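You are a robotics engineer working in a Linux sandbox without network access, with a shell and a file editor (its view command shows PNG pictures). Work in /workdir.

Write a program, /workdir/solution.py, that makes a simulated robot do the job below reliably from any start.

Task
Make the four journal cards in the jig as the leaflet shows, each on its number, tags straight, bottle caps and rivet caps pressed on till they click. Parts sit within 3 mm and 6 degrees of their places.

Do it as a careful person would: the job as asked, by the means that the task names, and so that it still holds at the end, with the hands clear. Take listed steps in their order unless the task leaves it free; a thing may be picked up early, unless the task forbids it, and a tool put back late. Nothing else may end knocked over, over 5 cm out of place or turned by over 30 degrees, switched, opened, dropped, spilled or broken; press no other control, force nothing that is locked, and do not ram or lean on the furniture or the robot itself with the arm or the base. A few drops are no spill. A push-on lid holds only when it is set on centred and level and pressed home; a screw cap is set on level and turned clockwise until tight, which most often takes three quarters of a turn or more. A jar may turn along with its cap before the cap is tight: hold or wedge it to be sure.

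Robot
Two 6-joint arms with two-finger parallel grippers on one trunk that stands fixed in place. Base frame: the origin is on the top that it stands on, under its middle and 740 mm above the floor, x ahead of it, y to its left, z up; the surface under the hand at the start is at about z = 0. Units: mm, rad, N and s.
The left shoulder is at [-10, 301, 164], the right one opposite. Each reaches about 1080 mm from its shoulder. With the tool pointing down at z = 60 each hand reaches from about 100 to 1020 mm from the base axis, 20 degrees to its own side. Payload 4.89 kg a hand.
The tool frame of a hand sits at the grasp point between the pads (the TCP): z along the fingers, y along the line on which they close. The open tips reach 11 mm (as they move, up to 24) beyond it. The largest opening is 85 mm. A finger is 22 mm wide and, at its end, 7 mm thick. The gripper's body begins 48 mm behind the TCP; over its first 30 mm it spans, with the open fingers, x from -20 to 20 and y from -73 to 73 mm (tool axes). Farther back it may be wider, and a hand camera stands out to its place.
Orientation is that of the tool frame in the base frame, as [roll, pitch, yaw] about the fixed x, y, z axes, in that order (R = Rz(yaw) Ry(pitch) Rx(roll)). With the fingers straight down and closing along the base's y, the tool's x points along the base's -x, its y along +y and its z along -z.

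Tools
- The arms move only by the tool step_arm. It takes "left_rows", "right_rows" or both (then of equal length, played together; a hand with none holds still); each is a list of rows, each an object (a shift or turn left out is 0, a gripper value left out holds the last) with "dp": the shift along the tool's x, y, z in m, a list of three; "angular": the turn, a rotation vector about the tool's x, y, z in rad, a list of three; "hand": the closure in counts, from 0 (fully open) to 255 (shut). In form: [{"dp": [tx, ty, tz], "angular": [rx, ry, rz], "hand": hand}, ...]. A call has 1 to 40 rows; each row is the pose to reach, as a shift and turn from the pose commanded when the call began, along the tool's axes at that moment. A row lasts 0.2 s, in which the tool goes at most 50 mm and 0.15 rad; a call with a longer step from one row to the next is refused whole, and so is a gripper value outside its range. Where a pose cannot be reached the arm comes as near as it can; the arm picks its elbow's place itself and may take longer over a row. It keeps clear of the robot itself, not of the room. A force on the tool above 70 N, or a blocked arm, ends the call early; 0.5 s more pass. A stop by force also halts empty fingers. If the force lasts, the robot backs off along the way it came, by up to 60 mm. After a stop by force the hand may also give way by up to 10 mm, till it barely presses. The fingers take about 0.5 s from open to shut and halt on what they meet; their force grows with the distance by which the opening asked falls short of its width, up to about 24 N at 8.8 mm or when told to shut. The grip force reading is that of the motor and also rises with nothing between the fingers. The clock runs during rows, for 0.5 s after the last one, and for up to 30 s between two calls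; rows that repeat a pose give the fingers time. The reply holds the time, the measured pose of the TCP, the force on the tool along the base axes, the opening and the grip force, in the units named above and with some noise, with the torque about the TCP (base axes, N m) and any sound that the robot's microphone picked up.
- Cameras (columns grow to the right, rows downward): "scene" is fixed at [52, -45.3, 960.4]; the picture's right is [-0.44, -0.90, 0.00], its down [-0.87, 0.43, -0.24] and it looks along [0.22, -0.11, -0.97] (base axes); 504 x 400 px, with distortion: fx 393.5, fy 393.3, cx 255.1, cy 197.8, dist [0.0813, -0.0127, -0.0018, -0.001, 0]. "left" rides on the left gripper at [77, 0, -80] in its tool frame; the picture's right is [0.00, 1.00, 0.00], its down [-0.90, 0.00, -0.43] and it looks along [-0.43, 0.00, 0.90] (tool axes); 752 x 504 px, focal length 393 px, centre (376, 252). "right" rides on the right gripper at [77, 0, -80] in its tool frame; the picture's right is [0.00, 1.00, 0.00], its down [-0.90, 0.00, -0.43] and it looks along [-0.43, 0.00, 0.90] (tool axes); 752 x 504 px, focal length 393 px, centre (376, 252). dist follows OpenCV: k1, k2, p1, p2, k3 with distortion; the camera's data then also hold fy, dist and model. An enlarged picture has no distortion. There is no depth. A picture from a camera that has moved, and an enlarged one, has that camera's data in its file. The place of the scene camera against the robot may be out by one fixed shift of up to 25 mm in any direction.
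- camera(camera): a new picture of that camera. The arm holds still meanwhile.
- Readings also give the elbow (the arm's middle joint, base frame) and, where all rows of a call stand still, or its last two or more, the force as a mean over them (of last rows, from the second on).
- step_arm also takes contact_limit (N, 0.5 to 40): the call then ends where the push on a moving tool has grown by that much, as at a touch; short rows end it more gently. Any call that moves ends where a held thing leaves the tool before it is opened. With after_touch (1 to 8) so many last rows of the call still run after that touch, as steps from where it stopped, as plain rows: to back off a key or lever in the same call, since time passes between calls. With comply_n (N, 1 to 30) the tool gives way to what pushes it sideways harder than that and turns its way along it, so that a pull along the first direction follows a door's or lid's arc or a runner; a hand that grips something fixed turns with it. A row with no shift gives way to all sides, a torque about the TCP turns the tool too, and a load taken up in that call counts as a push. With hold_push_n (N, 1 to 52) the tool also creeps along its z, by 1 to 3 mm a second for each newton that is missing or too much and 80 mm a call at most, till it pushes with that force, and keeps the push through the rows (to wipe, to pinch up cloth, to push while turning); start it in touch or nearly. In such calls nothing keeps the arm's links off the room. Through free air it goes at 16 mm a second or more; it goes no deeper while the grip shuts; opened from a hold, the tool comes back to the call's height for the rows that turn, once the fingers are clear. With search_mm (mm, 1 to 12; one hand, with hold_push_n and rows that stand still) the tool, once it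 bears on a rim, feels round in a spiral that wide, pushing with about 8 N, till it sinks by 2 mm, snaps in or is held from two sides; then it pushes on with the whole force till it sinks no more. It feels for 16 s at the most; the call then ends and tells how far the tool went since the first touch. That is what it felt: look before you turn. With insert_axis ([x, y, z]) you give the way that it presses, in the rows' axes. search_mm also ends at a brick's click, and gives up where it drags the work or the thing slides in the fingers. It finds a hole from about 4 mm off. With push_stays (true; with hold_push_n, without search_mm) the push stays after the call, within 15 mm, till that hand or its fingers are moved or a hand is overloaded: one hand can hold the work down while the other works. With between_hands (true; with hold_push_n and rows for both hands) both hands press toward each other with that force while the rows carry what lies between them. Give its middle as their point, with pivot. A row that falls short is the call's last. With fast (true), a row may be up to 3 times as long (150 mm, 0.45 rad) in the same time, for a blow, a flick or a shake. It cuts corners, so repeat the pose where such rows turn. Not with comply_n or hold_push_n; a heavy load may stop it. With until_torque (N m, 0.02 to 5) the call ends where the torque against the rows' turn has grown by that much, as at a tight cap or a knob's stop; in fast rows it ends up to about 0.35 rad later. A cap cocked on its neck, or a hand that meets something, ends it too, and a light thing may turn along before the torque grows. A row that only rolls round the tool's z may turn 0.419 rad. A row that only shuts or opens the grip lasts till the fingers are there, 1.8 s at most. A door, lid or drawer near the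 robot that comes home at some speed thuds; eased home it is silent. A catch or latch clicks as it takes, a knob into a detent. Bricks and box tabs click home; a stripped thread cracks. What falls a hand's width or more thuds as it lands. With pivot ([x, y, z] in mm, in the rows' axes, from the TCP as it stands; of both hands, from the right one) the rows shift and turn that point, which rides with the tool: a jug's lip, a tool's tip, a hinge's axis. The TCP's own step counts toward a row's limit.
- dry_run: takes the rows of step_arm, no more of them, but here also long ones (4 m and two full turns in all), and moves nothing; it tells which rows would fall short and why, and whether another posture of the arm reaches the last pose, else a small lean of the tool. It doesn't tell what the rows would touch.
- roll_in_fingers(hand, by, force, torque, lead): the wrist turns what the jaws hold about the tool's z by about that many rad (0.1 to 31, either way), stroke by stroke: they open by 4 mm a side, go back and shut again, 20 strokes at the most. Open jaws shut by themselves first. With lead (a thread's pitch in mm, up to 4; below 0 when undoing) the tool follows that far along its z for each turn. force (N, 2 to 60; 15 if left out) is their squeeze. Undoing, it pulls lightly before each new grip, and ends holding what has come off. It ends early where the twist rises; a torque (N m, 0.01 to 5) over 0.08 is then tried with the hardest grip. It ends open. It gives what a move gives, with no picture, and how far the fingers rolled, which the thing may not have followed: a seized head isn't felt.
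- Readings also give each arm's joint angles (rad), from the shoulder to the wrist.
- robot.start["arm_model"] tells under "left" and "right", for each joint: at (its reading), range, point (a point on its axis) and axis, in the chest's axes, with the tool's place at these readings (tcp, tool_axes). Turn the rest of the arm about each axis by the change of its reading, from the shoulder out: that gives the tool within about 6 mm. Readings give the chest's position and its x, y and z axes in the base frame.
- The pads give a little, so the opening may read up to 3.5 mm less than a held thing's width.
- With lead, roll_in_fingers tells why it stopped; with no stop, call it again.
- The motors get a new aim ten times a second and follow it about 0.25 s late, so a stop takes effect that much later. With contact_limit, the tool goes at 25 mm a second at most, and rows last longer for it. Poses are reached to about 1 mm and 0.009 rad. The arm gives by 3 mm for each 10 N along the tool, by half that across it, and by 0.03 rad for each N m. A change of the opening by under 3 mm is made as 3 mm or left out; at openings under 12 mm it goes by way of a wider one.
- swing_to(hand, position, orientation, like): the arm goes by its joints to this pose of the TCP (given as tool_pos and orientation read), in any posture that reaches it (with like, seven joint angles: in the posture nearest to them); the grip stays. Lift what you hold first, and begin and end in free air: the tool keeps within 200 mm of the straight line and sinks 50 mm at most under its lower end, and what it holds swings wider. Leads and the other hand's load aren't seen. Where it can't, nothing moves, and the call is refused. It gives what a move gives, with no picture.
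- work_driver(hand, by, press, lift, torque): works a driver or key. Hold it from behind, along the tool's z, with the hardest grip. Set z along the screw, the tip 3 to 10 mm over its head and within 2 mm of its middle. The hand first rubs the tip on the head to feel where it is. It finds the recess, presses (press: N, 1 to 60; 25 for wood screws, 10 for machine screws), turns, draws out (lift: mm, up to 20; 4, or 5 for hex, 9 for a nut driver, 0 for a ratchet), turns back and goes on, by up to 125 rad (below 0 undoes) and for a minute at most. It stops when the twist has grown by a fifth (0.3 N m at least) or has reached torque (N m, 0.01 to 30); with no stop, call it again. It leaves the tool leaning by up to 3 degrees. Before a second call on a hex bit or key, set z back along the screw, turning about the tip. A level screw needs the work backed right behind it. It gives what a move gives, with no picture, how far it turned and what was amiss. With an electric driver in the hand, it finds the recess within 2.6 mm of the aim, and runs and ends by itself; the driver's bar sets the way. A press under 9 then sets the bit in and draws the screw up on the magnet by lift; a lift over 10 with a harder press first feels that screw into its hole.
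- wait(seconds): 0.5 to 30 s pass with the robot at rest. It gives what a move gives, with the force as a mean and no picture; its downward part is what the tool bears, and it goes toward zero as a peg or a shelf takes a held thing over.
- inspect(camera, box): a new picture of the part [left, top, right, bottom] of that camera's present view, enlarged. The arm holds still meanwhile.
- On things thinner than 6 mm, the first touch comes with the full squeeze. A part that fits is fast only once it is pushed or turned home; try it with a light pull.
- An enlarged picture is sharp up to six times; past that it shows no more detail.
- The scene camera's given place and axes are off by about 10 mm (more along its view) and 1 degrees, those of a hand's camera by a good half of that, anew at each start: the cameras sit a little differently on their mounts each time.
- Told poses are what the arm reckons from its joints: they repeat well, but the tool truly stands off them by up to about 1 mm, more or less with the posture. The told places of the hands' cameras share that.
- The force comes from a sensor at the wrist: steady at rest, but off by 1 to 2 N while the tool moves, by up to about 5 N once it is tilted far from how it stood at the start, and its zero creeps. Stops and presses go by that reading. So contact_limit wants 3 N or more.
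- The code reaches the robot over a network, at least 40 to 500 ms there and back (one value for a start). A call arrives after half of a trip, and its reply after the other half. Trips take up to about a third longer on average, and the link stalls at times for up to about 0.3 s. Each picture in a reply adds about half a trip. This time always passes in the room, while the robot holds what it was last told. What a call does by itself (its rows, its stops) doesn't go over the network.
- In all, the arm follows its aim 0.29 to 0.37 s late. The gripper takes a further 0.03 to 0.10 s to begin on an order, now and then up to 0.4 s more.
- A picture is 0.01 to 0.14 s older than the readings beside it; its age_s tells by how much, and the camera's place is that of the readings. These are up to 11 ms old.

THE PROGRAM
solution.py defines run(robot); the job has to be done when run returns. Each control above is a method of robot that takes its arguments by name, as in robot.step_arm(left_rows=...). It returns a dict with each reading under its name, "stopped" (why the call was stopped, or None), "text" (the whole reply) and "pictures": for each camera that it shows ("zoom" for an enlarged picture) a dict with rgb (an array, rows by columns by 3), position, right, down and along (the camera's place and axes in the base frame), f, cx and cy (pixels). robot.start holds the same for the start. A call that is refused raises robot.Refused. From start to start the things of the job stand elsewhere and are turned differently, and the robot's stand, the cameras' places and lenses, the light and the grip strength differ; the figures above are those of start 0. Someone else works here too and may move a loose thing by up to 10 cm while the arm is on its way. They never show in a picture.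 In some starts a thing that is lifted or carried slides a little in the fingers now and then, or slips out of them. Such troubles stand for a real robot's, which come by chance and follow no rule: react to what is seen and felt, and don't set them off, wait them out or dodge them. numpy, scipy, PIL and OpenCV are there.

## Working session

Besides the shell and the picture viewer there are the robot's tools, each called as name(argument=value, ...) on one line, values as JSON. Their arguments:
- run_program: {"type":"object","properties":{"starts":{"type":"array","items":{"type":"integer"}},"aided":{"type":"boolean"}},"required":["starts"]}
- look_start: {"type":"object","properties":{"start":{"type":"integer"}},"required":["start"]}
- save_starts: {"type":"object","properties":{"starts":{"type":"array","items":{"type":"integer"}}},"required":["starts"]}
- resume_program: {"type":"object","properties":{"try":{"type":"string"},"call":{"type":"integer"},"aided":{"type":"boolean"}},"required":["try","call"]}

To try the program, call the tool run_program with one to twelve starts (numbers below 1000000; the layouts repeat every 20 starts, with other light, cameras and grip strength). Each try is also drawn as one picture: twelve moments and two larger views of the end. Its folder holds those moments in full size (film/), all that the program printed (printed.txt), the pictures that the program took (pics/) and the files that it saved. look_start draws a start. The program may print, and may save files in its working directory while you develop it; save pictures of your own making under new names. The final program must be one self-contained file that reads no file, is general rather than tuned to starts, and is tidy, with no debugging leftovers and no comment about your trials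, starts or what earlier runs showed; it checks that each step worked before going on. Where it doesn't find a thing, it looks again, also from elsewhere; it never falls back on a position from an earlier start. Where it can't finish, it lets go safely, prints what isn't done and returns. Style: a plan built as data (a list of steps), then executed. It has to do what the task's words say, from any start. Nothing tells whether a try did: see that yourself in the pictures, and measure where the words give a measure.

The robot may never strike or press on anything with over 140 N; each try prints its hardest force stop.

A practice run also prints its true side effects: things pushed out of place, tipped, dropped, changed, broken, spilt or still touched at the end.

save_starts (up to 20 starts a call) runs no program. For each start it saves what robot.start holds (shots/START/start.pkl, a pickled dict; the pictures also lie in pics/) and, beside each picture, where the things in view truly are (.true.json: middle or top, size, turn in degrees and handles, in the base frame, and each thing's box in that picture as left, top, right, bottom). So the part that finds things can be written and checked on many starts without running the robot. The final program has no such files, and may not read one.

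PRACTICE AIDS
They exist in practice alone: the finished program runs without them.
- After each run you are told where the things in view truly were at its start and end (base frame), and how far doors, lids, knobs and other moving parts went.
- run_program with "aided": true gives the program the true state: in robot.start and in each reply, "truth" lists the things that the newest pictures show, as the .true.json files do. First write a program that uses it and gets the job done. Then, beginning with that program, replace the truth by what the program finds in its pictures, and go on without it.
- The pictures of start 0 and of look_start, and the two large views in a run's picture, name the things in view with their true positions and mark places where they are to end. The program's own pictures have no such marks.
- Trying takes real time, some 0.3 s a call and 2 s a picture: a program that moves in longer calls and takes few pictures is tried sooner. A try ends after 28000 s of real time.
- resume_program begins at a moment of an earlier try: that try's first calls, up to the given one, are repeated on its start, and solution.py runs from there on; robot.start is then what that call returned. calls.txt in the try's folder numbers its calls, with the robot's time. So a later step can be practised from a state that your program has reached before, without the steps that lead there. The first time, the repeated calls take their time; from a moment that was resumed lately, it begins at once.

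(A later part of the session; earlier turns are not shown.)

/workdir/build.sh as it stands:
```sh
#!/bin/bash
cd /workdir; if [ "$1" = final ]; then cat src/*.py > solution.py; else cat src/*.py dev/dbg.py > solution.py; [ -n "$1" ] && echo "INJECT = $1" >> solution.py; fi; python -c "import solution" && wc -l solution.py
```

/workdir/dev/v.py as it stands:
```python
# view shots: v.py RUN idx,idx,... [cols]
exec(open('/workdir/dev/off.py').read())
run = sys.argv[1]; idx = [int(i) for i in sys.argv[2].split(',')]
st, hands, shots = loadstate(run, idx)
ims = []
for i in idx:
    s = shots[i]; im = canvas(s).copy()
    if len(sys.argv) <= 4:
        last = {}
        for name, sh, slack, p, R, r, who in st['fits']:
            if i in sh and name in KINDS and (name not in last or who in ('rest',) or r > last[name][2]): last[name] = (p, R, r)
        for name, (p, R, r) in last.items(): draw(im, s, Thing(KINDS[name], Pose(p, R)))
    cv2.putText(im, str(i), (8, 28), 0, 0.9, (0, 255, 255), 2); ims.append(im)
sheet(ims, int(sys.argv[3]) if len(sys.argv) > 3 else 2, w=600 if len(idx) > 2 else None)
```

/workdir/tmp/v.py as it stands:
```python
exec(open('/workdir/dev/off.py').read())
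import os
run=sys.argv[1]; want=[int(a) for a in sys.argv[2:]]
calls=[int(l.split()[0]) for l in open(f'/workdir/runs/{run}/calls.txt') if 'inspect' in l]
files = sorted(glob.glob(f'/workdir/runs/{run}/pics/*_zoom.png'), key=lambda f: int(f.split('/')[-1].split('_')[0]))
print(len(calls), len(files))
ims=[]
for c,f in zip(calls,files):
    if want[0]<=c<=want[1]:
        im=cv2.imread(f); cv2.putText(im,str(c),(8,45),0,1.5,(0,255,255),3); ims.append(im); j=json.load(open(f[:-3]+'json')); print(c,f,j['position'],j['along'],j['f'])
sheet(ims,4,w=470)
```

```bash
cd /workdir && cat src/h_cell.py
```

```text
# ---------------------------------------------------------------- the workplace

TABLE = block((-400, -2000, -200), (1500, 2000, 0))
MAST = [block((-50, -32, 0), (48, 32, 135)),
        Solid(Pose(np.array([-6.0, 0, 0]), rot([0, -0.1, 0])), (88, 88, 1000), True),
        block((-130, -100, 900), (105, 40, 1100))]
WORK = block((-400, -2000, -200), (1500, 2000, 46))
CLUTTER_HEIGHT = 125.0
WALL_GAP = 3.5          # between the table's edge and the wall
TILE = np.array([105.0, 130.0])
SIDE_STEPS = [(-62, 0, -25), (-35, 60, -25), (-35, -60, -25), (0, 70, -20), (0, -70, -20), (40, 0, -30), (0, 0, -110)]
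CALIBRATION_VIEWS = [(120, 300, 20), (60, 220, -20), (0, 300, 20), (0, 300, -20),      # heading, distance, aside
                     (-60, 220, 20), (-120, 300, -20), (-180, 220, 0)]


def corners(centre, half):
    return centre + np.array(list(itertools.product(*((-h, h) for h in np.broadcast_to(half, 2)), (0, 15))))


def frame(thing, pose=None):
    """Points that take in a thing with some room round it."""
    return (pose or thing.pose) @ corners(0, np.array(thing.kind.size[:2]) / 2 + 12)


class Cell:
    """The two hands and what is known of the things round them."""

    def __init__(self, robot):
        self.hands = [Hand(robot, 'right'), Hand(robot, 'left')]
        self.active = self.hands[0]
        self.tall = [*MAST, block((150, -2000, 0), (1500, 2000, CLUTTER_HEIGHT))]
        self.low = [TABLE]
        self.pockets = {}
        self.loose = []
        self.placed = {}
        self.stands = []
        self.tiles = []
        self.viewpoints = []

    # ---- getting about

    def solids(self, *without):
        things = [*self.pockets.values(), *self.loose, *self.placed.values()]
        return self.low + [solid for thing in things if thing not in without for solid in solids_of(thing)]

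    def near(self, point, reach, without=None):
        return [solid for solid in self.solids(without)
                if np.hypot(*(solid.pose.p - point)[:2]) < reach + np.hypot(*solid.size[:2]) / 2]

    def cover(self, thing):
        """The solids that may hide a thing's edges."""
        return [solid for solid in self.near(thing.pose.p, thing.kind.radius + 15, thing)
                if solid.pose.p[2] + solid.size[2] > thing.pose.p[2] + 2.5]

    def obstacles(self, hand, solids=(WORK,), parked=True, margin=ARM_GAP):
        """What a hand has to avoid: the tall things, the other arm and these solids."""
        other, = (one for one in self.hands if one is not hand)
        return Obstacles([*self.tall, *solids], other.bulk(other.home if parked else other.pose, margin))

    def fly(self, hand, goal, gap=None):
        hand.rise()
        route = hand.route(goal, hand.gap if gap is None else gap, self.obstacles(hand, parked=False))
        if route is None:
            raise Trouble(f'the {hand.side} arm has no free way')
        hand.trail = [hand.aim] + route[2::4]
        hand.follow(route, gap)

    def park(self, hand):
        if hand.aim.apart(hand.home)[0] > 5:
            self.fly(hand, hand.home)

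    def travel(self, hand, goal, gap=None):
        if hand is not self.active:
            self.park(self.active)
            self.active = hand
        self.fly(hand, goal, gap)

    def vantages(self, hand, point, distance, wanted_aside=0):
        """Free poses from which a hand's camera faces a point, each with its cost and heading."""
        options = [(abs(lean + 8) / 20 + abs(aside - wanted_aside) / 15, heading,
                    vantage(pointing(heading * DEG, lean * DEG), point, distance, 17 * DEG, aside * DEG))
                   for heading in range(0, 360, 30) for lean in (0, -15, 15, 30) for aside in (0, -20, 20)]
        room = hand.clearance([pose for *_, pose in options], OPEN, self.obstacles(hand, margin=50)).min(axis=0)
        return [(cost + max(0, 50 - free) / 25, *rest) for (cost, *rest), free in zip(options, room) if free > 12]

    def look(self, point, half, distance):
        """A shot of the surroundings of a point, from a place that has not been used for it yet."""
        used = [eye for target, eye in self.viewpoints if np.linalg.norm(target - point) < 30]
        samples = np.vstack([corners(point, half * share)[::2] for share in (0.2, 0.6)])
        options = []
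        for hand in self.hands:
            for cost, heading, pose in self.vantages(hand, point, distance) if hand.aligned else ():
                repeats = sum(max(0, 1 - 2 * np.linalg.norm(pose @ CAMERA_MOUNT.p - eye) / distance) for eye in used)
                cost += 6 * hand.hidden(pose, samples, self.tall) + 5 * repeats + 0.5 * (heading % 180 != 0)
                options.append((cost + 0.2 * hand.effort(pose) + (hand is not self.active), hand, pose))
        if not options and distance < 400:
            return self.look(point, half, distance + 50)
        if not options:
            raise Trouble('there is no free view')
        _, hand, pose = min(options, key=lambda option: option[0])
        self.viewpoints.append((point, pose @ CAMERA_MOUNT.p))
        self.travel(hand, pose, OPEN)
        shot = hand.shoot(corners(point, half))
        shot.blockers += self.tall
        return shot

    # ---- the first survey

    def survey(self):
        for hand in self.hands:
            hand.follow([hand.aim])
            self.park(hand)
        overview, jig = self.overview()
        self.find_walls(overview, jig)
        for hand in self.hands:
            self.align(hand, jig, overview)
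        if not self.pockets:
            raise Trouble('the pockets of the jig cannot be made out')
        self.find_back_wall()
        self.scan()
        self.find_boards()

    def overview(self):
        for hand, heading in itertools.product(self.hands, (0, 25, -25)):
            self.travel(hand, Pose(hand.home.p + [70, 0, 0], pointing(heading * DEG)), OPEN)
            shot = hand.shoot()
            pose = find_jig(shot)
            if pose is not None:
                return shot, Thing(POCKETS, pose)
        raise Trouble('the jig is nowhere to be seen')

    def find_walls(self, shot, jig):
        """Set out the side wall, the leaning leaflet with the wall behind it, and the clutter on the left."""
        x, y, _ = jig.pose.p
        wall, _ = find_border(shot, Pose.flat(400, y - 420, 0, -np.pi / 2), (220, 0), 500, False)
        side = Solid(wall @ Pose.flat(200 + WALL_GAP, 0, 0), (400, 3000, 1500))
        shot.blockers.append(side)
        edge, _ = find_border(shot, Pose.flat(x + 200, y, 0), (100, 150), LEAFLET_WIDTH, True)
        shot.blockers.pop()
        slope = Pose(np.zeros(3), rot([0, -LEAFLET_SLOPE, 0]))
        leaflet = Solid(edge @ slope @ Pose.flat(LEAFLET_LENGTH / 2, 0, -10), (LEAFLET_LENGTH, LEAFLET_WIDTH + 4, 10))
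        back = edge.p[0] + LEAFLET_LENGTH * np.cos(LEAFLET_SLOPE)
        self.tall = [*MAST, side, leaflet, block((back, -2000, 0), (1500, 2000, 1500)),
                     block((150, y + 400, 0), (back, 2000, CLUTTER_HEIGHT)),
                     block((edge.p[0] - 40, y + 410, 0), (back, 2000, 280))]
        xs = np.arange(x - 165, back - TILE[0] / 2, 2 * TILE[0])
        ys = np.linspace(wall.p[1] + TILE[1] - 10, y + 400 - TILE[1], 1 + int((y + 400 - wall.p[1]) / TILE[1] / 2))
        self.tiles = [np.array([min(u, edge.p[0] - 50) if abs(v - edge.p[1]) < 200 else u, v, 0])
                      for k, v in enumerate(ys) for u in xs[::(-1) ** k]]

    def find_back_wall(self):
        """Move the wall behind the leaflet back to where the table ends, if that shows beside the leaflet."""
        side, _, back = self.tall[len(MAST):][:3]
        guess = Pose.flat(back.pose.p[0] - back.size[0] / 2 + 20, side.pose.p[1] + side.size[0] / 2 + 41, 0)
        self.tiles.append(guess.p - [110, -40, 0])
        with suppress(Trouble):
            shot = self.look(guess.p - [45, 0, 0], 90, 430)
            shot.blockers.remove(back)
            end, contrast = find_border(shot, guess, (50, 0), 56, False)
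            if contrast > 0.5:
                back.pose = back.pose.shifted([end.p[0] - guess.p[0] + 16, 0, 0])

    def align(self, hand, jig, overview):
        """Calibrate a hand's camera on the empty jig; the first hand also reads the pockets' numbers."""
        shots, seen = [], Thing(POCKETS, jig.pose)
        for first in (0, 30):
            for heading, distance, aside in CALIBRATION_VIEWS:
                options = [(cost + abs(wrap(other - heading - first, 360)) / 20, pose)
                           for cost, other, pose in self.vantages(hand, jig.top, distance, aside)]
                with suppress(Trouble, ValueError):
                    self.travel(hand, min(options, key=lambda option: option[0])[1], OPEN)
                    shots.append(hand.shoot(corners(jig.top, (70, 95))))
            hand.aligned = min(align_camera(hand, shots, seen) for _ in range(3)) < 0.35
            if hand.aligned:
                break
        if not hand.aligned:
            return
        pockets = [Thing(POCKET, seen.pose @ Pose.flat(*place, 0)) for place in POCKET_PLACES]
        hand.white = np.median(np.vstack([tint(shot, pocket, 16) for shot in shots for pocket in pockets]), axis=0)
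        if not self.pockets:
            jig.pose = seen.pose
            for pocket in pockets:
                clearest = max(shots, key=lambda shot: read_number(shot, pocket, *POCKET_DIGIT))
                read_number(clearest, pocket, *POCKET_DIGIT)
                self.pockets[pocket.label] = pocket
            self.low += solids_of(Thing(PLATE, jig.pose.shifted(-PLATE.height * UP)))
        if hand is overview.hand:
            self.find_walls(overview, jig)

    def scan(self):
        """Look over the whole table for the parts as they are laid out."""
        shots = []
        for tile in self.tiles:
            with suppress(Trouble):
                shots.append((tile, self.look(tile, TILE + 50, 430)))
        for (kind, way), (tile, shot) in itertools.product(HANDLING.items(), shots):
            for part in spot(shot, kind, at_height(tile, way.lying), TILE + 5):
                if self.is_new(part, shot):
                    self.note(part)
                    part.rough = not way.stand
                    self.stands += [(kind, part.pose)] * bool(way.stand)
                    self.low += [Solid(part.pose @ Pose.flat(x, 0, -way.lying), (*size, way.lying), kind.round)
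                                 for x, *size in way.stand]

    def find_boards(self):
        """Set out each board in the pose in which most of its stands come under the parts found."""
        yaws = np.arange(0, 360, 0.25) * DEG
        for board, stands in STANDS.items():
            parts = [part for part in self.loose if part.kind in stands]
            pairs = np.array([(part.pose.p[:2], stand) for part in parts for stand in stands[part.kind]])
            if parts:
                middles = (pairs[:, 0] - np.exp(1j * yaws)[:, None, None] * pairs[:, 1]) @ [1, 1j]
                votes = np.exp(-np.abs(middles[:, None] - middles[..., None]) ** 2 / 9).sum(axis=2)
                best = np.unravel_index(votes.argmax(), votes.shape)
                pose = Pose.flat(middles[best].real, middles[best].imag, 0, yaws[best[0]])
                self.low += solids_of(Thing(board, pose))
                for part in parts:
                    part.pose = part.pose if part.kind.period else Pose(part.pose.p, pose.R)

    # ---- keeping track of the parts

    def is_new(self, part, shot):
        """Whether what a shot shows as a part is not some thing already known."""
        ray = (part.middle - shot.pose.p) / np.linalg.norm(part.middle - shot.pose.p)
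        for other in [*self.loose, *self.placed.values()]:
            aside = np.linalg.norm(np.cross(other.middle - shot.pose.p, ray))
            if other.kind is part.kind and aside < part.kind.size[1] * (0.7 if other.label == part.label else 0.2):
                return False
            if other.kind is CAP and part.kind is RIVET and aside < CAP.radius:
                return False
        return True

    def note(self, part):
        self.loose = [other for other in self.loose if part.label is None or str(other) != str(part)] + [part]

    def sightings(self, shot, kind, point, reach, thorough):
        """The parts that a shot shows round a point, each slid along the line of sight onto the things below it."""
        ways = [(z, False) for z in (2, 12, 22)] + [(z, True) for z in (8, 20) if thorough and kind is not RIVET]
        for (z, leaning), face in itertools.product(ways, kind.faces):
            for part in spot(shot, face, at_height(point, z), reach, leaning):
                ray = part.pose.p - shot.pose.p
                feet = part.pose.p + np.outer(np.arange(26, -1, -1) - part.pose.p[2], ray / ray[2])
                solids = Obstacles(self.near(part.pose.p, 60))
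                yield replace(part, kind=kind, pose=Pose(feet[np.argmax(solids.distance(feet) < 0.5)], part.pose.R))

    def search(self, kind, label, origin, everywhere):
        """Look for a missing part round the place where it was last, and then maybe all over the table."""
        origin = at_height(origin, 0)
        views = [(origin, 55, 240), (origin, 115, 380), (origin, 70, 280)]
        if everywhere:
            tiles = sorted(self.tiles, key=lambda tile: np.linalg.norm(tile - origin))
            views += [(tile, TILE + 5, 430) for tile in tiles]
        refuted = []
        for again, (point, reach, distance) in itertools.product(range(1 + everywhere), views):
            with suppress(Trouble):
                shot = self.look(point, reach + kind.radius, distance)
                for part in self.sightings(shot, kind, point, reach, again or distance < 300):
                    checks = sum(np.hypot(*(part.pose.p - place)[:2]) < 12 for place in refuted)
                    if checks < 2 and part.label == label and self.is_new(part, shot):
                        refuted.append(part.pose.p)
                        if self.examine(part) and part.label == label and self.is_new(part, shot):
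                            self.note(part)
                            return part
        return None

    def examine(self, part):
        """Look at a part from two sides to see how it lies; tells whether it is there."""
        self.viewpoints = []
        return self.locate(part, [self.look(part.middle, part.kind.radius + 22, 240) for _ in range(2)])

    def view_twice(self, hand, thing, tool, gap=None):
        """Shots of a thing: from off to one side of a tool pose, if there is room, and then hovering over it."""
        hover = hovering(tool)
        sides = [hovering(hover @ Pose(np.array(offset, float))) for offset in SIDE_STEPS]
        room = hand.clearance(sides, gap or hand.gap, self.obstacles(hand)).min(axis=0)
        shots = []
        for pose in [sides[np.argmax(np.minimum(room, 8))]] * int(room.max() > 0) + [hover]:
            self.travel(hand, pose, gap)
            shots.append(hand.shoot(np.vstack([frame(thing), frame(hand.load, hand.carried)])
                                    if hand.load and pose is hover else frame(thing)))
        return shots

    def pin_down(self, thing, shots):
        """Fit a level thing from several starts, since its edges may run close to others; tells whether it shows."""
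        shots, trials = [shot for shot in shots if len(shot.trace(thing, 0, 1)[0]) > 12], [(0.25, thing.pose)]
        for offset in ((0, 0), (1.2, 1.2), (1.2, -1.2), (-1.2, 1.2), (-1.2, -1.2)) if shots else ():
            thing.pose = trials[0][1] @ Pose.flat(*offset, 0)
            share = fit(thing, shots, LEVEL, 1 if any(offset) else 3, self.cover(thing))
            trials.append((share - 0.03 * min(thing.pose.apart(trials[0][1])[0], 2.5) ** 2, thing.pose))
        share, thing.pose = max(trials, key=lambda trial: trial[0])
        return share > trials[0][0]

    def locate(self, part, shots):
        """Fit a part to shots, at whatever height and tilt it lies; tells whether it is there.

        Level poses on the known surfaces come first, and free ones have to fit clearly better.
        """
        kind, cover, foot = part.kind, self.cover(part), part.middle[2] - part.kind.height / 2
        resting = [[spun(yaw) @ kind.stance(tilt)] for tilt in kind.tilts
                   for yaw in np.arange(0, 360, 30 if 0 < tilt < np.pi else 360) * DEG]
        surfaces = {round(solid.pose.p[2] + solid.size[2], 1) for solid in self.near(part.middle, 12, part)}
        surfaces |= set() if part.rough else {round(foot, 1)}
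        fixed = Obstacles([solid for solid in self.solids(part, *self.loose)
                           if solid.size[2] > CARD.height and solid.size is not POST_SIZE])
        twins = [other.middle for other in self.placed.values() if other.kind is kind and other is not part]
        trials = [(z, resting, LEVEL) for z in sorted(surfaces, key=lambda z: abs(z - foot))]
        freer = (resting, UPRIGHT), (resting[:1] + LEANINGS, LOOSE)
        trials += [(z, *free) for z in (foot, 6, 16, 28) for free in freer]
        merit, share, best = 0, 0, part
        for z, groups, slack in trials:
            if merit > (0.85 if slack is LEVEL else 0.66):
                break
            cell = (1.2 if kind is CARD else 0.6) * (1.4 if slack is LOOSE else 1)
            for face, stances, shot in itertools.product(kind.faces, groups, shots):
                (start, _), = seek(shot, face, at_height(part.middle, z), 14, cell, stances=stances)
                trial = Thing(face, start, part.label)
                if slack is not LEVEL and fit(trial, [shot], slack, 3.5, cover) < 0.4:
                    continue
                found, doubt = fit(trial, shots, slack, 2.5, cover, 0.5), 0.12 * (slack is not LEVEL)
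                doubt += 0.1 * (kind is RIVET and not part.rough and abs(trial.pose.tilt - part.pose.tilt) > 1)
                buried = min(fixed.distance(trial.middle[None])[0] + 2.5, trial.middle[2] + 1) < kind.height / 2
                known = any(np.linalg.norm(twin - trial.middle) < 5 for twin in twins)
                if found - doubt > merit and not buried and not known and identify(trial, part, shots):
                    merit, share, best = found - doubt, found, trial
        if merit < 0.42:
            return False
        freed = replace(best)
        if kind is not RIVET and fit(freed, shots, LOOSE, 2.5, cover, 0.5) > share + 0.07:
            best = freed
        if best.kind is kind.back:
            best.pose = best.pose @ Pose(kind.height * UP, rot([np.pi, 0, 0]))
        if kind.round and abs(np.cos(best.pose.tilt)) > 0.5:
            best.pose = best.pose.spun_toward(part.pose, kind.period)
        part.pose, part.label, part.rough = best.pose, best.label, False
        return True
```

```bash
cd /workdir && sed -n 20,62p runs/055_start281/log.txt | cut -c1-250; sed -n 208,240p runs/055_start281/log.txt | cut -c1-250; echo; grep -h "held thing left" -A1 runs/0[3-5]*/log.txt | grep TROUBLE | cut -c1-140 | tail -40
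```

```text
[91 183s]   gauge d_tool [ 0.47 -0.7  -0.  ] rot [ 0.    0.   -0.24] shares [0.86, 0.94, 0.91] shot 34 carried [ 381.38 -214.69   65.5 ] yaw -89.6 tilt 0.1 
[93 188s]   feel 4.5 True settled [0.15 0.01 0.1 ] 1 end [-0.05 -0.29  1.5 ] z 36.4 F [ 0.  -0.2  0.3]
[96 192s]   seated True [-0.03 -0.48 -0.  ] yaw -0.2 tilt 0.0 share 0.94 shot 35 
[96 192s] == card 3 
[96 192s]   choose right cost -0.5 lean 0 cam down yaw 95 depth -3.5 at 0 open 68  direct [349.37  33.19  17.  ] cpu 0.0
[100 200s]   locate True card 3 [349.66  33.17  17.  ] yaw -84.7 tilt 0.0 was [349.37  33.19  17.  ] shares [0.95, 0.95, 0.95] 3 shots [36, 37] 
[102 205s]   feel 4 False settled [-0.06  0.03  0.02] 1 end [ 0.34  0.23 -0.38] z 32.8 F [0.  0.2 0. ]
[103 206s]   pinched gap 56.0
[107 212s]    STOP stopped in row 4 (right hand): the held thing left the tool; the commanded pose is now the measured one
[107 212s] !! TROUBLE Dropped the card 3 is not in the fingers | gap 50.0 at [ 289.2 -103.7   82. ]
[107 212s] !! TROUBLE Dropped the card 3 is not in the fingers | gap 50.0 at [ 289.2 -103.7   82. ]
[107 212s] !! TROUBLE Dropped the card 3 is not in the fingers | gap 50.0 at [ 289.2 -103.7   82. ]
[107 212s] !! TROUBLE Dropped the card 3 is not in the fingers | gap 50.0 at [ 289.2 -103.7   82. ]
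[114 227s]   locate True card 3 [ 294.64 -103.36   22.17] yaw -88.5 tilt 5.1 was [ 296.52 -105.65   20.  ] shares [0.99, 0.99, 0.99] 47 shots [40, 41] 
[114 227s]   search found card 3 [ 294.64 -103.36   22.17] yaw -88.5 tilt 5.1  shot 41
[114 227s]   seated False [-0.72  6.08  2.17] yaw 1.5 tilt 5.1 share 0.96 shot 41 
[114 227s]   choose right cost 3.7 lean 5 cam down yaw 92 depth -3.5 at 0 open 68  direct [ 294.64 -103.36   22.17] cpu 0.1
[119 243s]   locate True card 3 [ 294.56 -103.8    22.17] yaw -88.5 tilt 5.1 was [ 294.64 -103.36   22.17] shares [0.96, 0.73, 0.73] 9 shots [42, 43] 
[119 243s]   seated False [-0.28  5.99  2.17] yaw 1.5 tilt 5.1 share 0.96 shot 43 
[121 248s]   feel 4 False settled [-0.38 -0.11  0.34] 1 end [-0.42  0.09 -0.09] z 38.2 F [-0.1 -0.1 -0.1]
[122 249s]   pinched gap 56.0
[123 251s]    STOP stopped in row 6 (right hand): the held thing left the tool; the commanded pose is now the measured one
[123 251s] !! TROUBLE Dropped the card 3 is not in the fingers | gap 50.0 at [ 289.9 -104.5   81.6]
[123 251s] !! TROUBLE Dropped the card 3 is not in the fingers | gap 50.0 at [ 289.9 -104.5   81.6]
[123 251s] !! TROUBLE Dropped the card 3 is not in the fingers | gap 50.0 at [ 289.9 -104.5   81.6]
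[123 251s] !! TROUBLE Dropped the card 3 is not in the fingers | gap 50.0 at [ 289.9 -104.5   81.6]
[123 251s] !! TROUBLE Dropped the card 3 is not in the fingers | gap 50.0 at [ 289.9 -104.5   81.6]
[131 270s]   locate True card 3 [ 288.85 -104.43   20.  ] yaw -89.7 tilt 0.0 was [ 289.1  -104.73   20.  ] shares [0.97, 0.97, 0.97] 3 shots [45, 46] 
[131 270s]   search found card 3 [ 288.85 -104.43   20.  ] yaw -89.7 tilt 0.0  shot 46
[131 270s]   seated True [0.35 0.28 0.  ] yaw 0.3 tilt 0.0 share 0.97 shot 46 
[131 270s]   seated True [0.35 0.28 0.  ] yaw 0.3 tilt 0.0 share 0.97 shot 46 
[131 270s] == card 9 
[131 270s]   choose right cost -0.6 lean 0 cam up yaw -85 depth -3.5 at 0 open 68  direct [264.06  25.18  17.  ] cpu 0.0
[135 276s]   locate True card 9 [263.95  25.6   17.  ] yaw -84.7 tilt 0.0 was [264.06  25.18  17.  ] shares [0.93, 0.93, 0.92] 3 shots [47, 48] 
[141 285s]   feel 4 False settled [-0.35  0.7   0.32] 5 end [0.25 0.8  0.12] z 33.3 F [ 0.4  0.2 -0.1]
[142 286s]   pinched gap 56.0
[147 292s]   base pocket 9 [ 288.92 -214.13   12.  ] yaw -90.0 tilt 0.0 moved [ 0.27 -0.05 -0.  ] share 1.0 shots [49, 50]
[147 292s]   gauge d_tool [-0.29 -0.69 -0.01] rot [ 0.    0.   -0.13] shares [0.78, 0.87, 0.9] shot 50 carried [ 289.34 -213.15   66.1 ] yaw -89.8 tilt 0.2 
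[149 297s]   feel 4.5 False settled [ 0.05 -0.17  0.2 ] 1 end [0.15 0.03 1.3 ] z 36.2 F [-0.1  0.   1. ]
[152 301s]   seated True [ 0.22 -0.44  0.  ] yaw 0.1 tilt 0.0 share 0.89 shot 51 
[152 301s] == daisy on card 8 
[152 301s]   choose left cost -2.4 lean 0 cam down yaw 100 depth -2.6 at 0 open 47  direct [ 246.72 -323.7    17.  ] cpu 0.0
[158 313s]   locate True daisy yellow [ 246.15 -323.66   17.  ] yaw -94.8 tilt 0.0 was [ 246.72 -323.7    17.  ] shares [0.96, 0.96, 0.96] 3 shots [52, 53] 
[493 861s]   feel 4.5 False settled [0.06 0.13 0.2 ] 5 end [-0.04  0.13 -0.2 ] z 53.3 F [-0.1 -0.7  0.3]
[496 864s]   seated True [0.15 0.64 1.9 ] yaw 1.8 tilt 0.0 share 0.93 shot 132 
[499 870s]    heard snap
[499 870s]   feel 20 True settled [ 0.21  0.46 -0.13] 1 end [ 0.21  0.16 12.77] z 59.8 F [0.  0.3 2.7]
[500 872s] == rivet cap on card 9 
[505 881s]   locate True rivet cap [ 525.71 -419.33   -0.  ] yaw 0.4 tilt 0.0 was [ 528.08 -419.91    4.  ] shares [0.92, 0.92, 0.92] 562 shots [133, 134] 
[505 881s]   choose left cost 5.7 lean 12 cam down yaw 130 depth -0.0 at -5 open 21 grounded direct [ 525.71 -419.33   -0.  ] cpu 1.1
[509 898s]   locate True rivet cap [ 525.93 -419.92   -0.  ] yaw 0.4 tilt 0.0 was [ 525.71 -419.33   -0.  ] shares [0.88, 0.88, 0.77] 52 shots [135, 136] 
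[511 904s] !! TROUBLE Trouble the left arm does not reach down there | gap 21.6 at [ 521.3 -415.1   25.5]
[513 907s]   choose left cost 5.9 lean 12 cam down yaw 110 depth -0.0 at -3 open 21 grounded direct [ 525.93 -419.92   -0.  ] cpu 1.4
[517 912s]   locate True rivet cap [ 526.24 -419.98   -0.  ] yaw 0.4 tilt 0.0 was [ 525.93 -419.92   -0.  ] shares [0.84, 0.84, 0.64] 52 shots [137, 138] 
[521 921s]   feel 4 True settled [ 0.07 -0.34  0.84] 3 end [ 0.52 -0.1   3.45] z 25.5 F [ 0.3 -0.5  2.1]
[523 924s]   pinched gap 12.8
[525 928s]    STOP stopped in row 10 (left hand): the held thing left the tool; the commanded pose is now the measured one
[525 928s] !! TROUBLE Dropped the rivet cap is not in the fingers | gap 4.0 at [ 377.7 -318.1  104.2]
[525 928s] !! TROUBLE Dropped the rivet cap is not in the fingers | gap 4.0 at [ 377.7 -318.1  104.2]
[525 928s] !! TROUBLE Dropped the rivet cap is not in the fingers | gap 4.0 at [ 377.7 -318.1  104.2]
[525 928s] !! TROUBLE Dropped the rivet cap is not in the fingers | gap 4.0 at [ 377.7 -318.1  104.2]
[532 941s]   locate True rivet cap [ 397.29 -335.48    9.  ] yaw -0.1 tilt 0.0 was [ 398.34 -335.69    9.  ] shares [0.8, 0.8, 0.58] 156 shots [140, 141] 
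[532 941s]   search found rivet cap [ 397.29 -335.48    9.  ] yaw -0.1 tilt 0.0  shot 141
[532 941s]   choose left cost -0.4 lean 0 cam down yaw 180 depth -0.0 at 4 open 21 grounded direct [ 397.29 -335.48    9.  ] cpu 0.5
[536 948s]   locate True rivet cap [ 397.59 -335.59    9.  ] yaw -0.1 tilt 0.0 was [ 397.29 -335.48    9.  ] shares [0.89, 0.89, 0.66] 52 shots [142, 143] 
[540 957s]   feel 4 True settled [-0.09  0.4  -0.59] 3 end [-0.09  0.2   3.51] z 32.8 F [ 0.3 -0.7  1.1]
[542 960s]   pinched gap 12.8
[547 967s]   base card 9 [ 287.92 -214.3    20.  ] yaw -90.0 tilt 0.0 moved [-1.17 -0.54  0.  ] share 1.0 shots [144, 145]
[547 967s]   gauge d_tool [-1.15 -0.74 -0.  ] rot [ 0.    0.   -0.29] shares [0.84, 0.41, 0.78, 0.44, 0.38] shot 145 carried [ 273.26 -225.61   58.  ] yaw -89.8 tilt 0.2 
[550 972s]   feel 4.5 False settled [ 0.25 -0.21  0.  ] 2 end [ 0.45 -0.01  0.4 ] z 52.9 F [-0.1 -0.4  0.3]
[553 975s]   seated True [-0.24  0.32  1.9 ] yaw -0.9 tilt 0.0 share 0.93 shot 146 
[556 981s]    heard snap
[556 981s]   feel 20 True settled [ 0.38  0.3  -0.33] 1 end [ 0.28 -0.5  12.77] z 59.8 F [-0.4  0.9  2.6]
[557 983s] == card 8 review
[561 989s]   locate True card 8 [ 379.18 -104.86   20.  ] yaw -90.0 tilt 0.0 was [ 381.31 -103.97   20.  ] shares [0.84, 0.84, 0.83] 13 shots [147, 148] 
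[561 989s]   seated True [ 0.57 -1.63 -0.  ] yaw -0.0 tilt 0.0 share 0.83 shot 148 

[472 862s] !! TROUBLE Trouble the fingers did not close squarely on the tag | gap 28.4 at [ 367.2 -144.7   50.2]
[864 2383s] !! TROUBLE Dropped the tag is not in the fingers | gap 13.3 at [ 336.8 -348.1   79.2]
[91 192s] !! TROUBLE Dropped the card 5 is not in the fingers | gap 51.2 at [ 342.1 -140.5   89.2]
[668 1924s] !! TROUBLE Dropped the card 9 is not in the fingers | gap 50.9 at [ 358.7 -415.1  101.9]
[3229 7484s] !! TROUBLE Dropped the tag is not in the fingers | gap 13.1 at [ 475.1 -173.7   43.8]
[107 210s] !! TROUBLE Dropped the card 3 is not in the fingers | gap 51.1 at [318.5 -75.7  95.5]
[541 978s] !! TROUBLE Dropped the rivet cap is not in the fingers | gap 4.3 at [ 318.3 -168.4   89.1]
[299 542s] !! TROUBLE Dropped the bottle cap is not in the fingers | gap 24.4 at [ 251.6 -241.9  121. ]
[491 1068s] !! TROUBLE Dropped the tag is not in the fingers | gap 14.0 at [ 300.1 -321.6   97.8]
[537 872s] !! TROUBLE Dropped the rivet cap is not in the fingers | gap 4.0 at [ 360.1 -327.6   93.7]
[724 1862s] !! TROUBLE Dropped the tag is not in the fingers | gap 33.5 at [ 429.7 -163.1   81.8]
[287 611s] !! TROUBLE Dropped the bottle cap is not in the fingers | gap 23.2 at [ 444.3 -542.3   88.8]
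[578 1025s] !! TROUBLE Dropped the rivet cap is not in the fingers | gap 5.9 at [199.3 -96.8  90.3]
[575 1032s] !! TROUBLE Dropped the rivet cap is not in the fingers | gap 5.3 at [167.3  55.4  41. ]
[479 929s] !! TROUBLE Dropped the rivet cap is not in the fingers | gap 4.1 at [ 440.3 -390.8   95.8]
[594 1222s] !! TROUBLE Dropped the rivet cap is not in the fingers | gap 4.3 at [ 226.5 -223.6  104. ]
[70 152s] !! TROUBLE Dropped the card 8 is not in the fingers | gap 52.1 at [381.8 -59.4  99.4]
[457 998s] !! TROUBLE Trouble the fingers did not close squarely on the tag | gap 48.8 at [ 295.8 -336.9   47.7]
[85 188s] !! TROUBLE Dropped the card 5 is not in the fingers | gap 52.0 at [ 382.3 -433.4  105.1]
[531 1235s] !! TROUBLE Dropped the rivet cap is not in the fingers | gap 4.7 at [ 414.5 -688.6   98.5]
[866 2478s] !! TROUBLE Dropped the tag is not in the fingers | gap 33.6 at [432.9  55.4  58.6]
[116 300s] !! TROUBLE Trouble the fingers did not close squarely on the card 5 | gap 68.1 at [ 383.7 -155.3   47.8]
[125 271s] !! TROUBLE Dropped the card 3 is not in the fingers | gap 51.6 at [ 288.1 -361.6  105.3]
[256 444s] !! TROUBLE Dropped the bottle cap is not in the fingers | gap 24.5 at [ 391.8 -551.6   93.1]
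[327 605s] !! TROUBLE Dropped the bottle cap is not in the fingers | gap 24.4 at [ 256.  -176.4   96.3]
[493 992s] !! TROUBLE Dropped the tag is not in the fingers | gap 14.0 at [ 246.7 -150.4   99.1]
[514 1064s] !! TROUBLE Dropped the tag is not in the fingers | gap 13.2 at [ 273.8 -288.7  113.6]
[542 1123s] !! TROUBLE Dropped the rivet cap is not in the fingers | gap 3.1 at [ 471.8 -302.6  105.1]
[560 1170s] !! TROUBLE Trouble the fingers did not close squarely on the rivet cap | gap 20.8 at [ 508.6 -362.    28.6]
[285 542s] !! TROUBLE Dropped the bottle cap is not in the fingers | gap 23.6 at [ 247.5 -702.4   82.7]
[130 276s] !! TROUBLE Dropped the card 9 is not in the fingers | gap 49.2 at [ 288.9 -213.7   82.1]
[67 162s] !! TROUBLE Dropped the card 8 is not in the fingers | gap 51.5 at [368.  150.7  82.1]
[144 300s] !! TROUBLE Dropped the card 9 is not in the fingers | gap 51.1 at [314.3 -79.6  90.4]
[506 985s] !! TROUBLE Dropped the rivet cap is not in the fingers | gap 5.6 at [ 418.4 -464.8   85.9]
[73 162s] !! TROUBLE Dropped the card 8 is not in the fingers | gap 50.1 at [ 381.6 -304.6   81.8]
[546 1010s] !! TROUBLE Dropped the rivet cap is not in the fingers | gap 4.0 at [ 370.6 -609.5   97.2]
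[457 785s] !! TROUBLE Dropped the rivet cap is not in the fingers | gap 4.1 at [ 223.4 -210.8   82.2]
[107 212s] !! TROUBLE Dropped the card 3 is not in the fingers | gap 50.0 at [ 289.2 -103.7   82. ]
[123 251s] !! TROUBLE Dropped the card 3 is not in the fingers | gap 50.0 at [ 289.9 -104.5   81.6]
[525 928s] !! TROUBLE Dropped the rivet cap is not in the fingers | gap 4.0 at [ 377.7 -318.1  104.2]
```

```bash
cd /workdir && python tmp/v.py 055_start281 95 140 >/dev/null; python - <<'EOF'
import cv2
im=cv2.imread('/workdir/tmp/a.png'); print(im.shape); cv2.imwrite('/workdir/tmp/a.png', cv2.resize(im,None,fx=.7,fy=.7,interpolation=cv2.INTER_AREA))
EOF
```

```text
(1260, 1880, 3)
```

View /workdir/tmp/a.png

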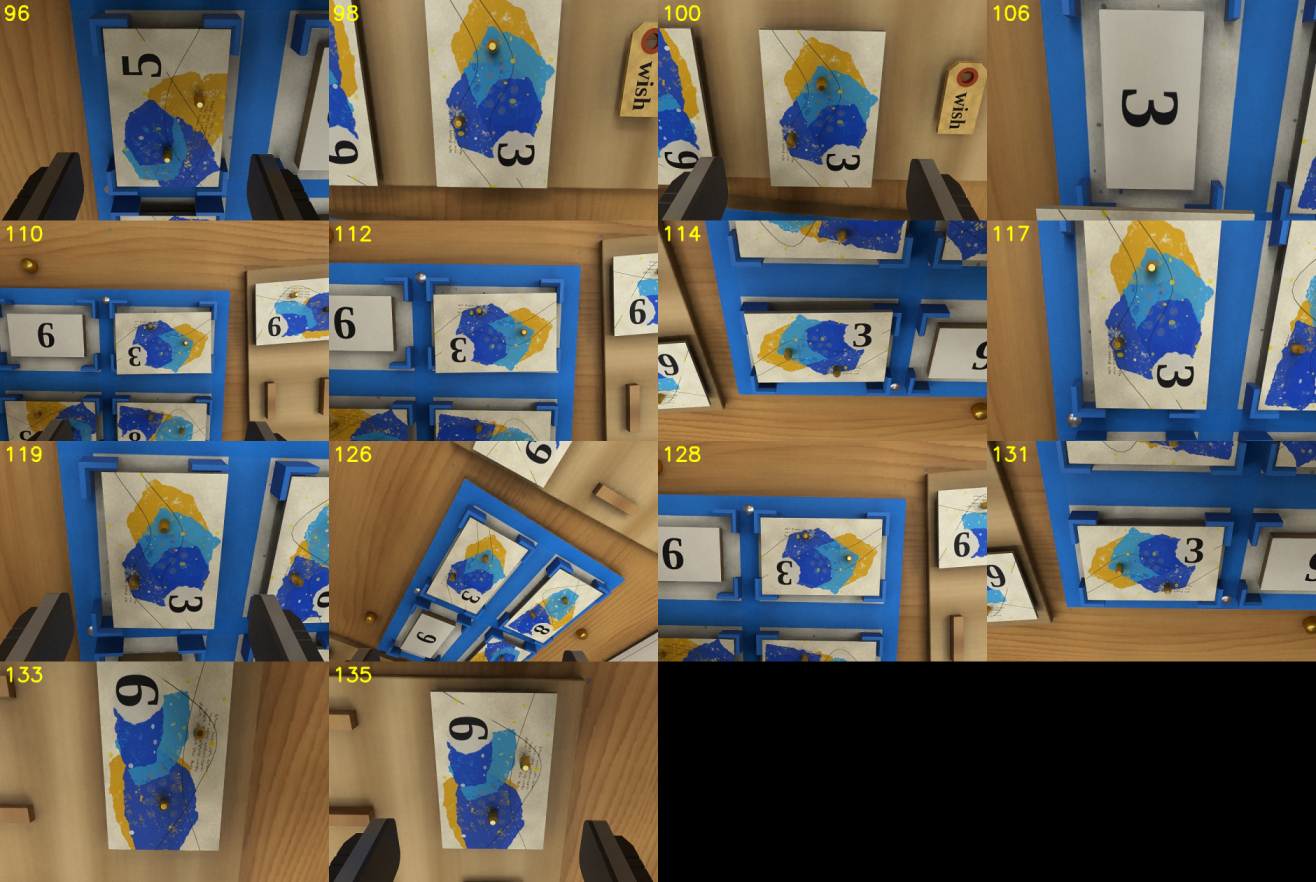

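```bash
cd /workdir && ./build.sh final && rm -rf src_v55 && cp -r src src_v55 && diff solution.py solution_v44.py; python -m pyflakes solution.py 2>&1 | head; awk 'length>120' solution.py | wc -l; grep -n "#" solution.py | grep -v -E "# ----|'[+#.]{8}" | cut -c1-170
```

```text
2087 solution.py
1064c1064
<     RIVET: Handling(13, (8,), 8, (0,), 10, 0, (1.5, 4, 6.5), (0,), 4, [],
---
>     RIVET: Handling(13, (8,), 8, (0,), 10, 0, (0, 2, 4, 6.5), (0,), 4, [],
1891,1892d1890
<         if hold.after != hold.before:       # the pads bear near their ends, so they have to meet the part gently
<             hand.grip(hold.width + 1)
python3.13: No module named pyflakes
0
32:SETBACKS = Trouble, ValueError, cv2.error       # the last two come of fits that have too little to go on
145:    marks: np.ndarray       # edges on its top
146:    rims: np.ndarray        # stacked outlines, of which the outermost one shows
147:    period: float           # the turn after which its edges look the same; 0 if round
149:    tilts: tuple = (0.0,)   # at which it can rest on a level surface
150:    back: 'Kind' = None     # how it looks upside down, if it can also rest that way
234:    label: object = None    # a card's or pocket's number, a daisy's colour
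235:    rough: bool = False     # whether its height and tilt are mere guesses
236:    put_off: int = 0        # how often it could not be got at
617:            model = np.array(['.+#'.index(c) for c in drawing.replace(' ', '')])
773:STIFFNESS = 3.0         # of the arm along the tool, in N/mm
774:ARM_GAP = 26.0          # that the robot keeps between a hand and an arm
1030:    width: float            # between the pads
1031:    plays: tuple            # by how much more they open to come down over it, the best first
1032:    squeeze: float          # by how much less they are told to open when they hold it
1033:    headings: tuple         # of the hand against the part, in degrees
1034:    pitch: int              # the step, in degrees, by which the part may be spun
1035:    span: float             # half the length along which the pads have to bear
1036:    bearing: tuple          # the heights at which they can bear
1037:    depths: tuple           # to which the fingertips may go, the best first
1038:    lying: float            # the foot's height where the part is laid out
1039:    stand: list             # what it lies on there: rails or a peg, each as x, length and width
1040:    lead: float             # how far above its seat it first meets the posts or guides
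1041:    engaged: float          # how far above its seat it is safe to let go
1042:    loose: float = 0.0      # how far above its seat it rests till it is pressed on
1043:    places: tuple = (0,)    # where along its x it may be held, the best first
1044:    room: float = 0.0       # for the fingertips below its seat
1045:    tipped: tuple = ()      # the tilts at which it is set down on its way back to upright
1046:    detour: float = 12.0    # the cost of laying it down on the way
1047:    loyalty: float = 0.5    # the worth of seating it turned just as it was laid out
1048:    awkward: float = 30.0   # the cost of a grasp from which on dragging it clear is considered
1067:FLATTEST = 76 * DEG     # lean of a hand that sets a part down
1068:TILT_COST = 20.0        # of leaving a part tilted by one radian
1074:    tool: Pose              # in the part's frame
1075:    before: float           # the part's tilt where it is picked up
1076:    after: float            # and where it is set down
1077:    grounded: bool          # whether the fingertips go down to the surface that it lies on
1079:    width: float = 0.0      # of the part between the pads
1080:    opening: float = 0.0    # of the fingers as they come down
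1081:    spin: float = 0.0       # of the tool round the part's axis, from the plane in which the part tips
1155:WALL_GAP = 3.5          # between the table's edge and the wall
1158:CALIBRATION_VIEWS = [(120, 300, 20), (60, 220, -20), (0, 300, 20), (0, 300, -20),      # heading, distance, aside
1491:    room: float = 0.0       # for the fingertips below it
1492:    loose: float = 0.0      # how far above it the part comes to rest
1493:    drop: float = 7.0       # from how high the part may be let go
1494:    onward: dict = field(default_factory=dict)      # the costs of tipping it further from there, by its tilt
1502:    goal: Pose = None       # the part's pose in the frame of its seat; None if it is laid down on the way
1503:    picking: float = np.inf     # the share of the cost that comes of getting at the part
1504:    haul: np.ndarray = None     # if it is not lifted: the way along which the shut fingertips drag it
1512:        self.bases = np.array([hand.arm.base for hand in cell.hands]), 170      # balls in which no part is left
1513:        self.tried = []         # tool poses from which parts have been taken
1514:        self.bumped = []        # tool poses in which the fingers could not come down or close
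1515:        self.blocked = []       # spots where there was no room to lay a part down
1516:        self.hauls = []         # where parts have been dragged from, and which way
1737:EDGE_GIVE = 2.8         # by how much later than their ends the sides of the pads bear on something
1738:ROUNDS, TURNS = 8, 3    # tries at a step in one turn, and the turns that it gets
1746:    place: Pose             # in the frame of the card or pocket
1747:    after: Kind = None      # what has to be on that card already
1749:    review: bool = False    # whether it has been done before, and is only made good if need be
1891:        if hold.after != hold.before:       # the pads bear near their ends, so they have to meet the part gently
```

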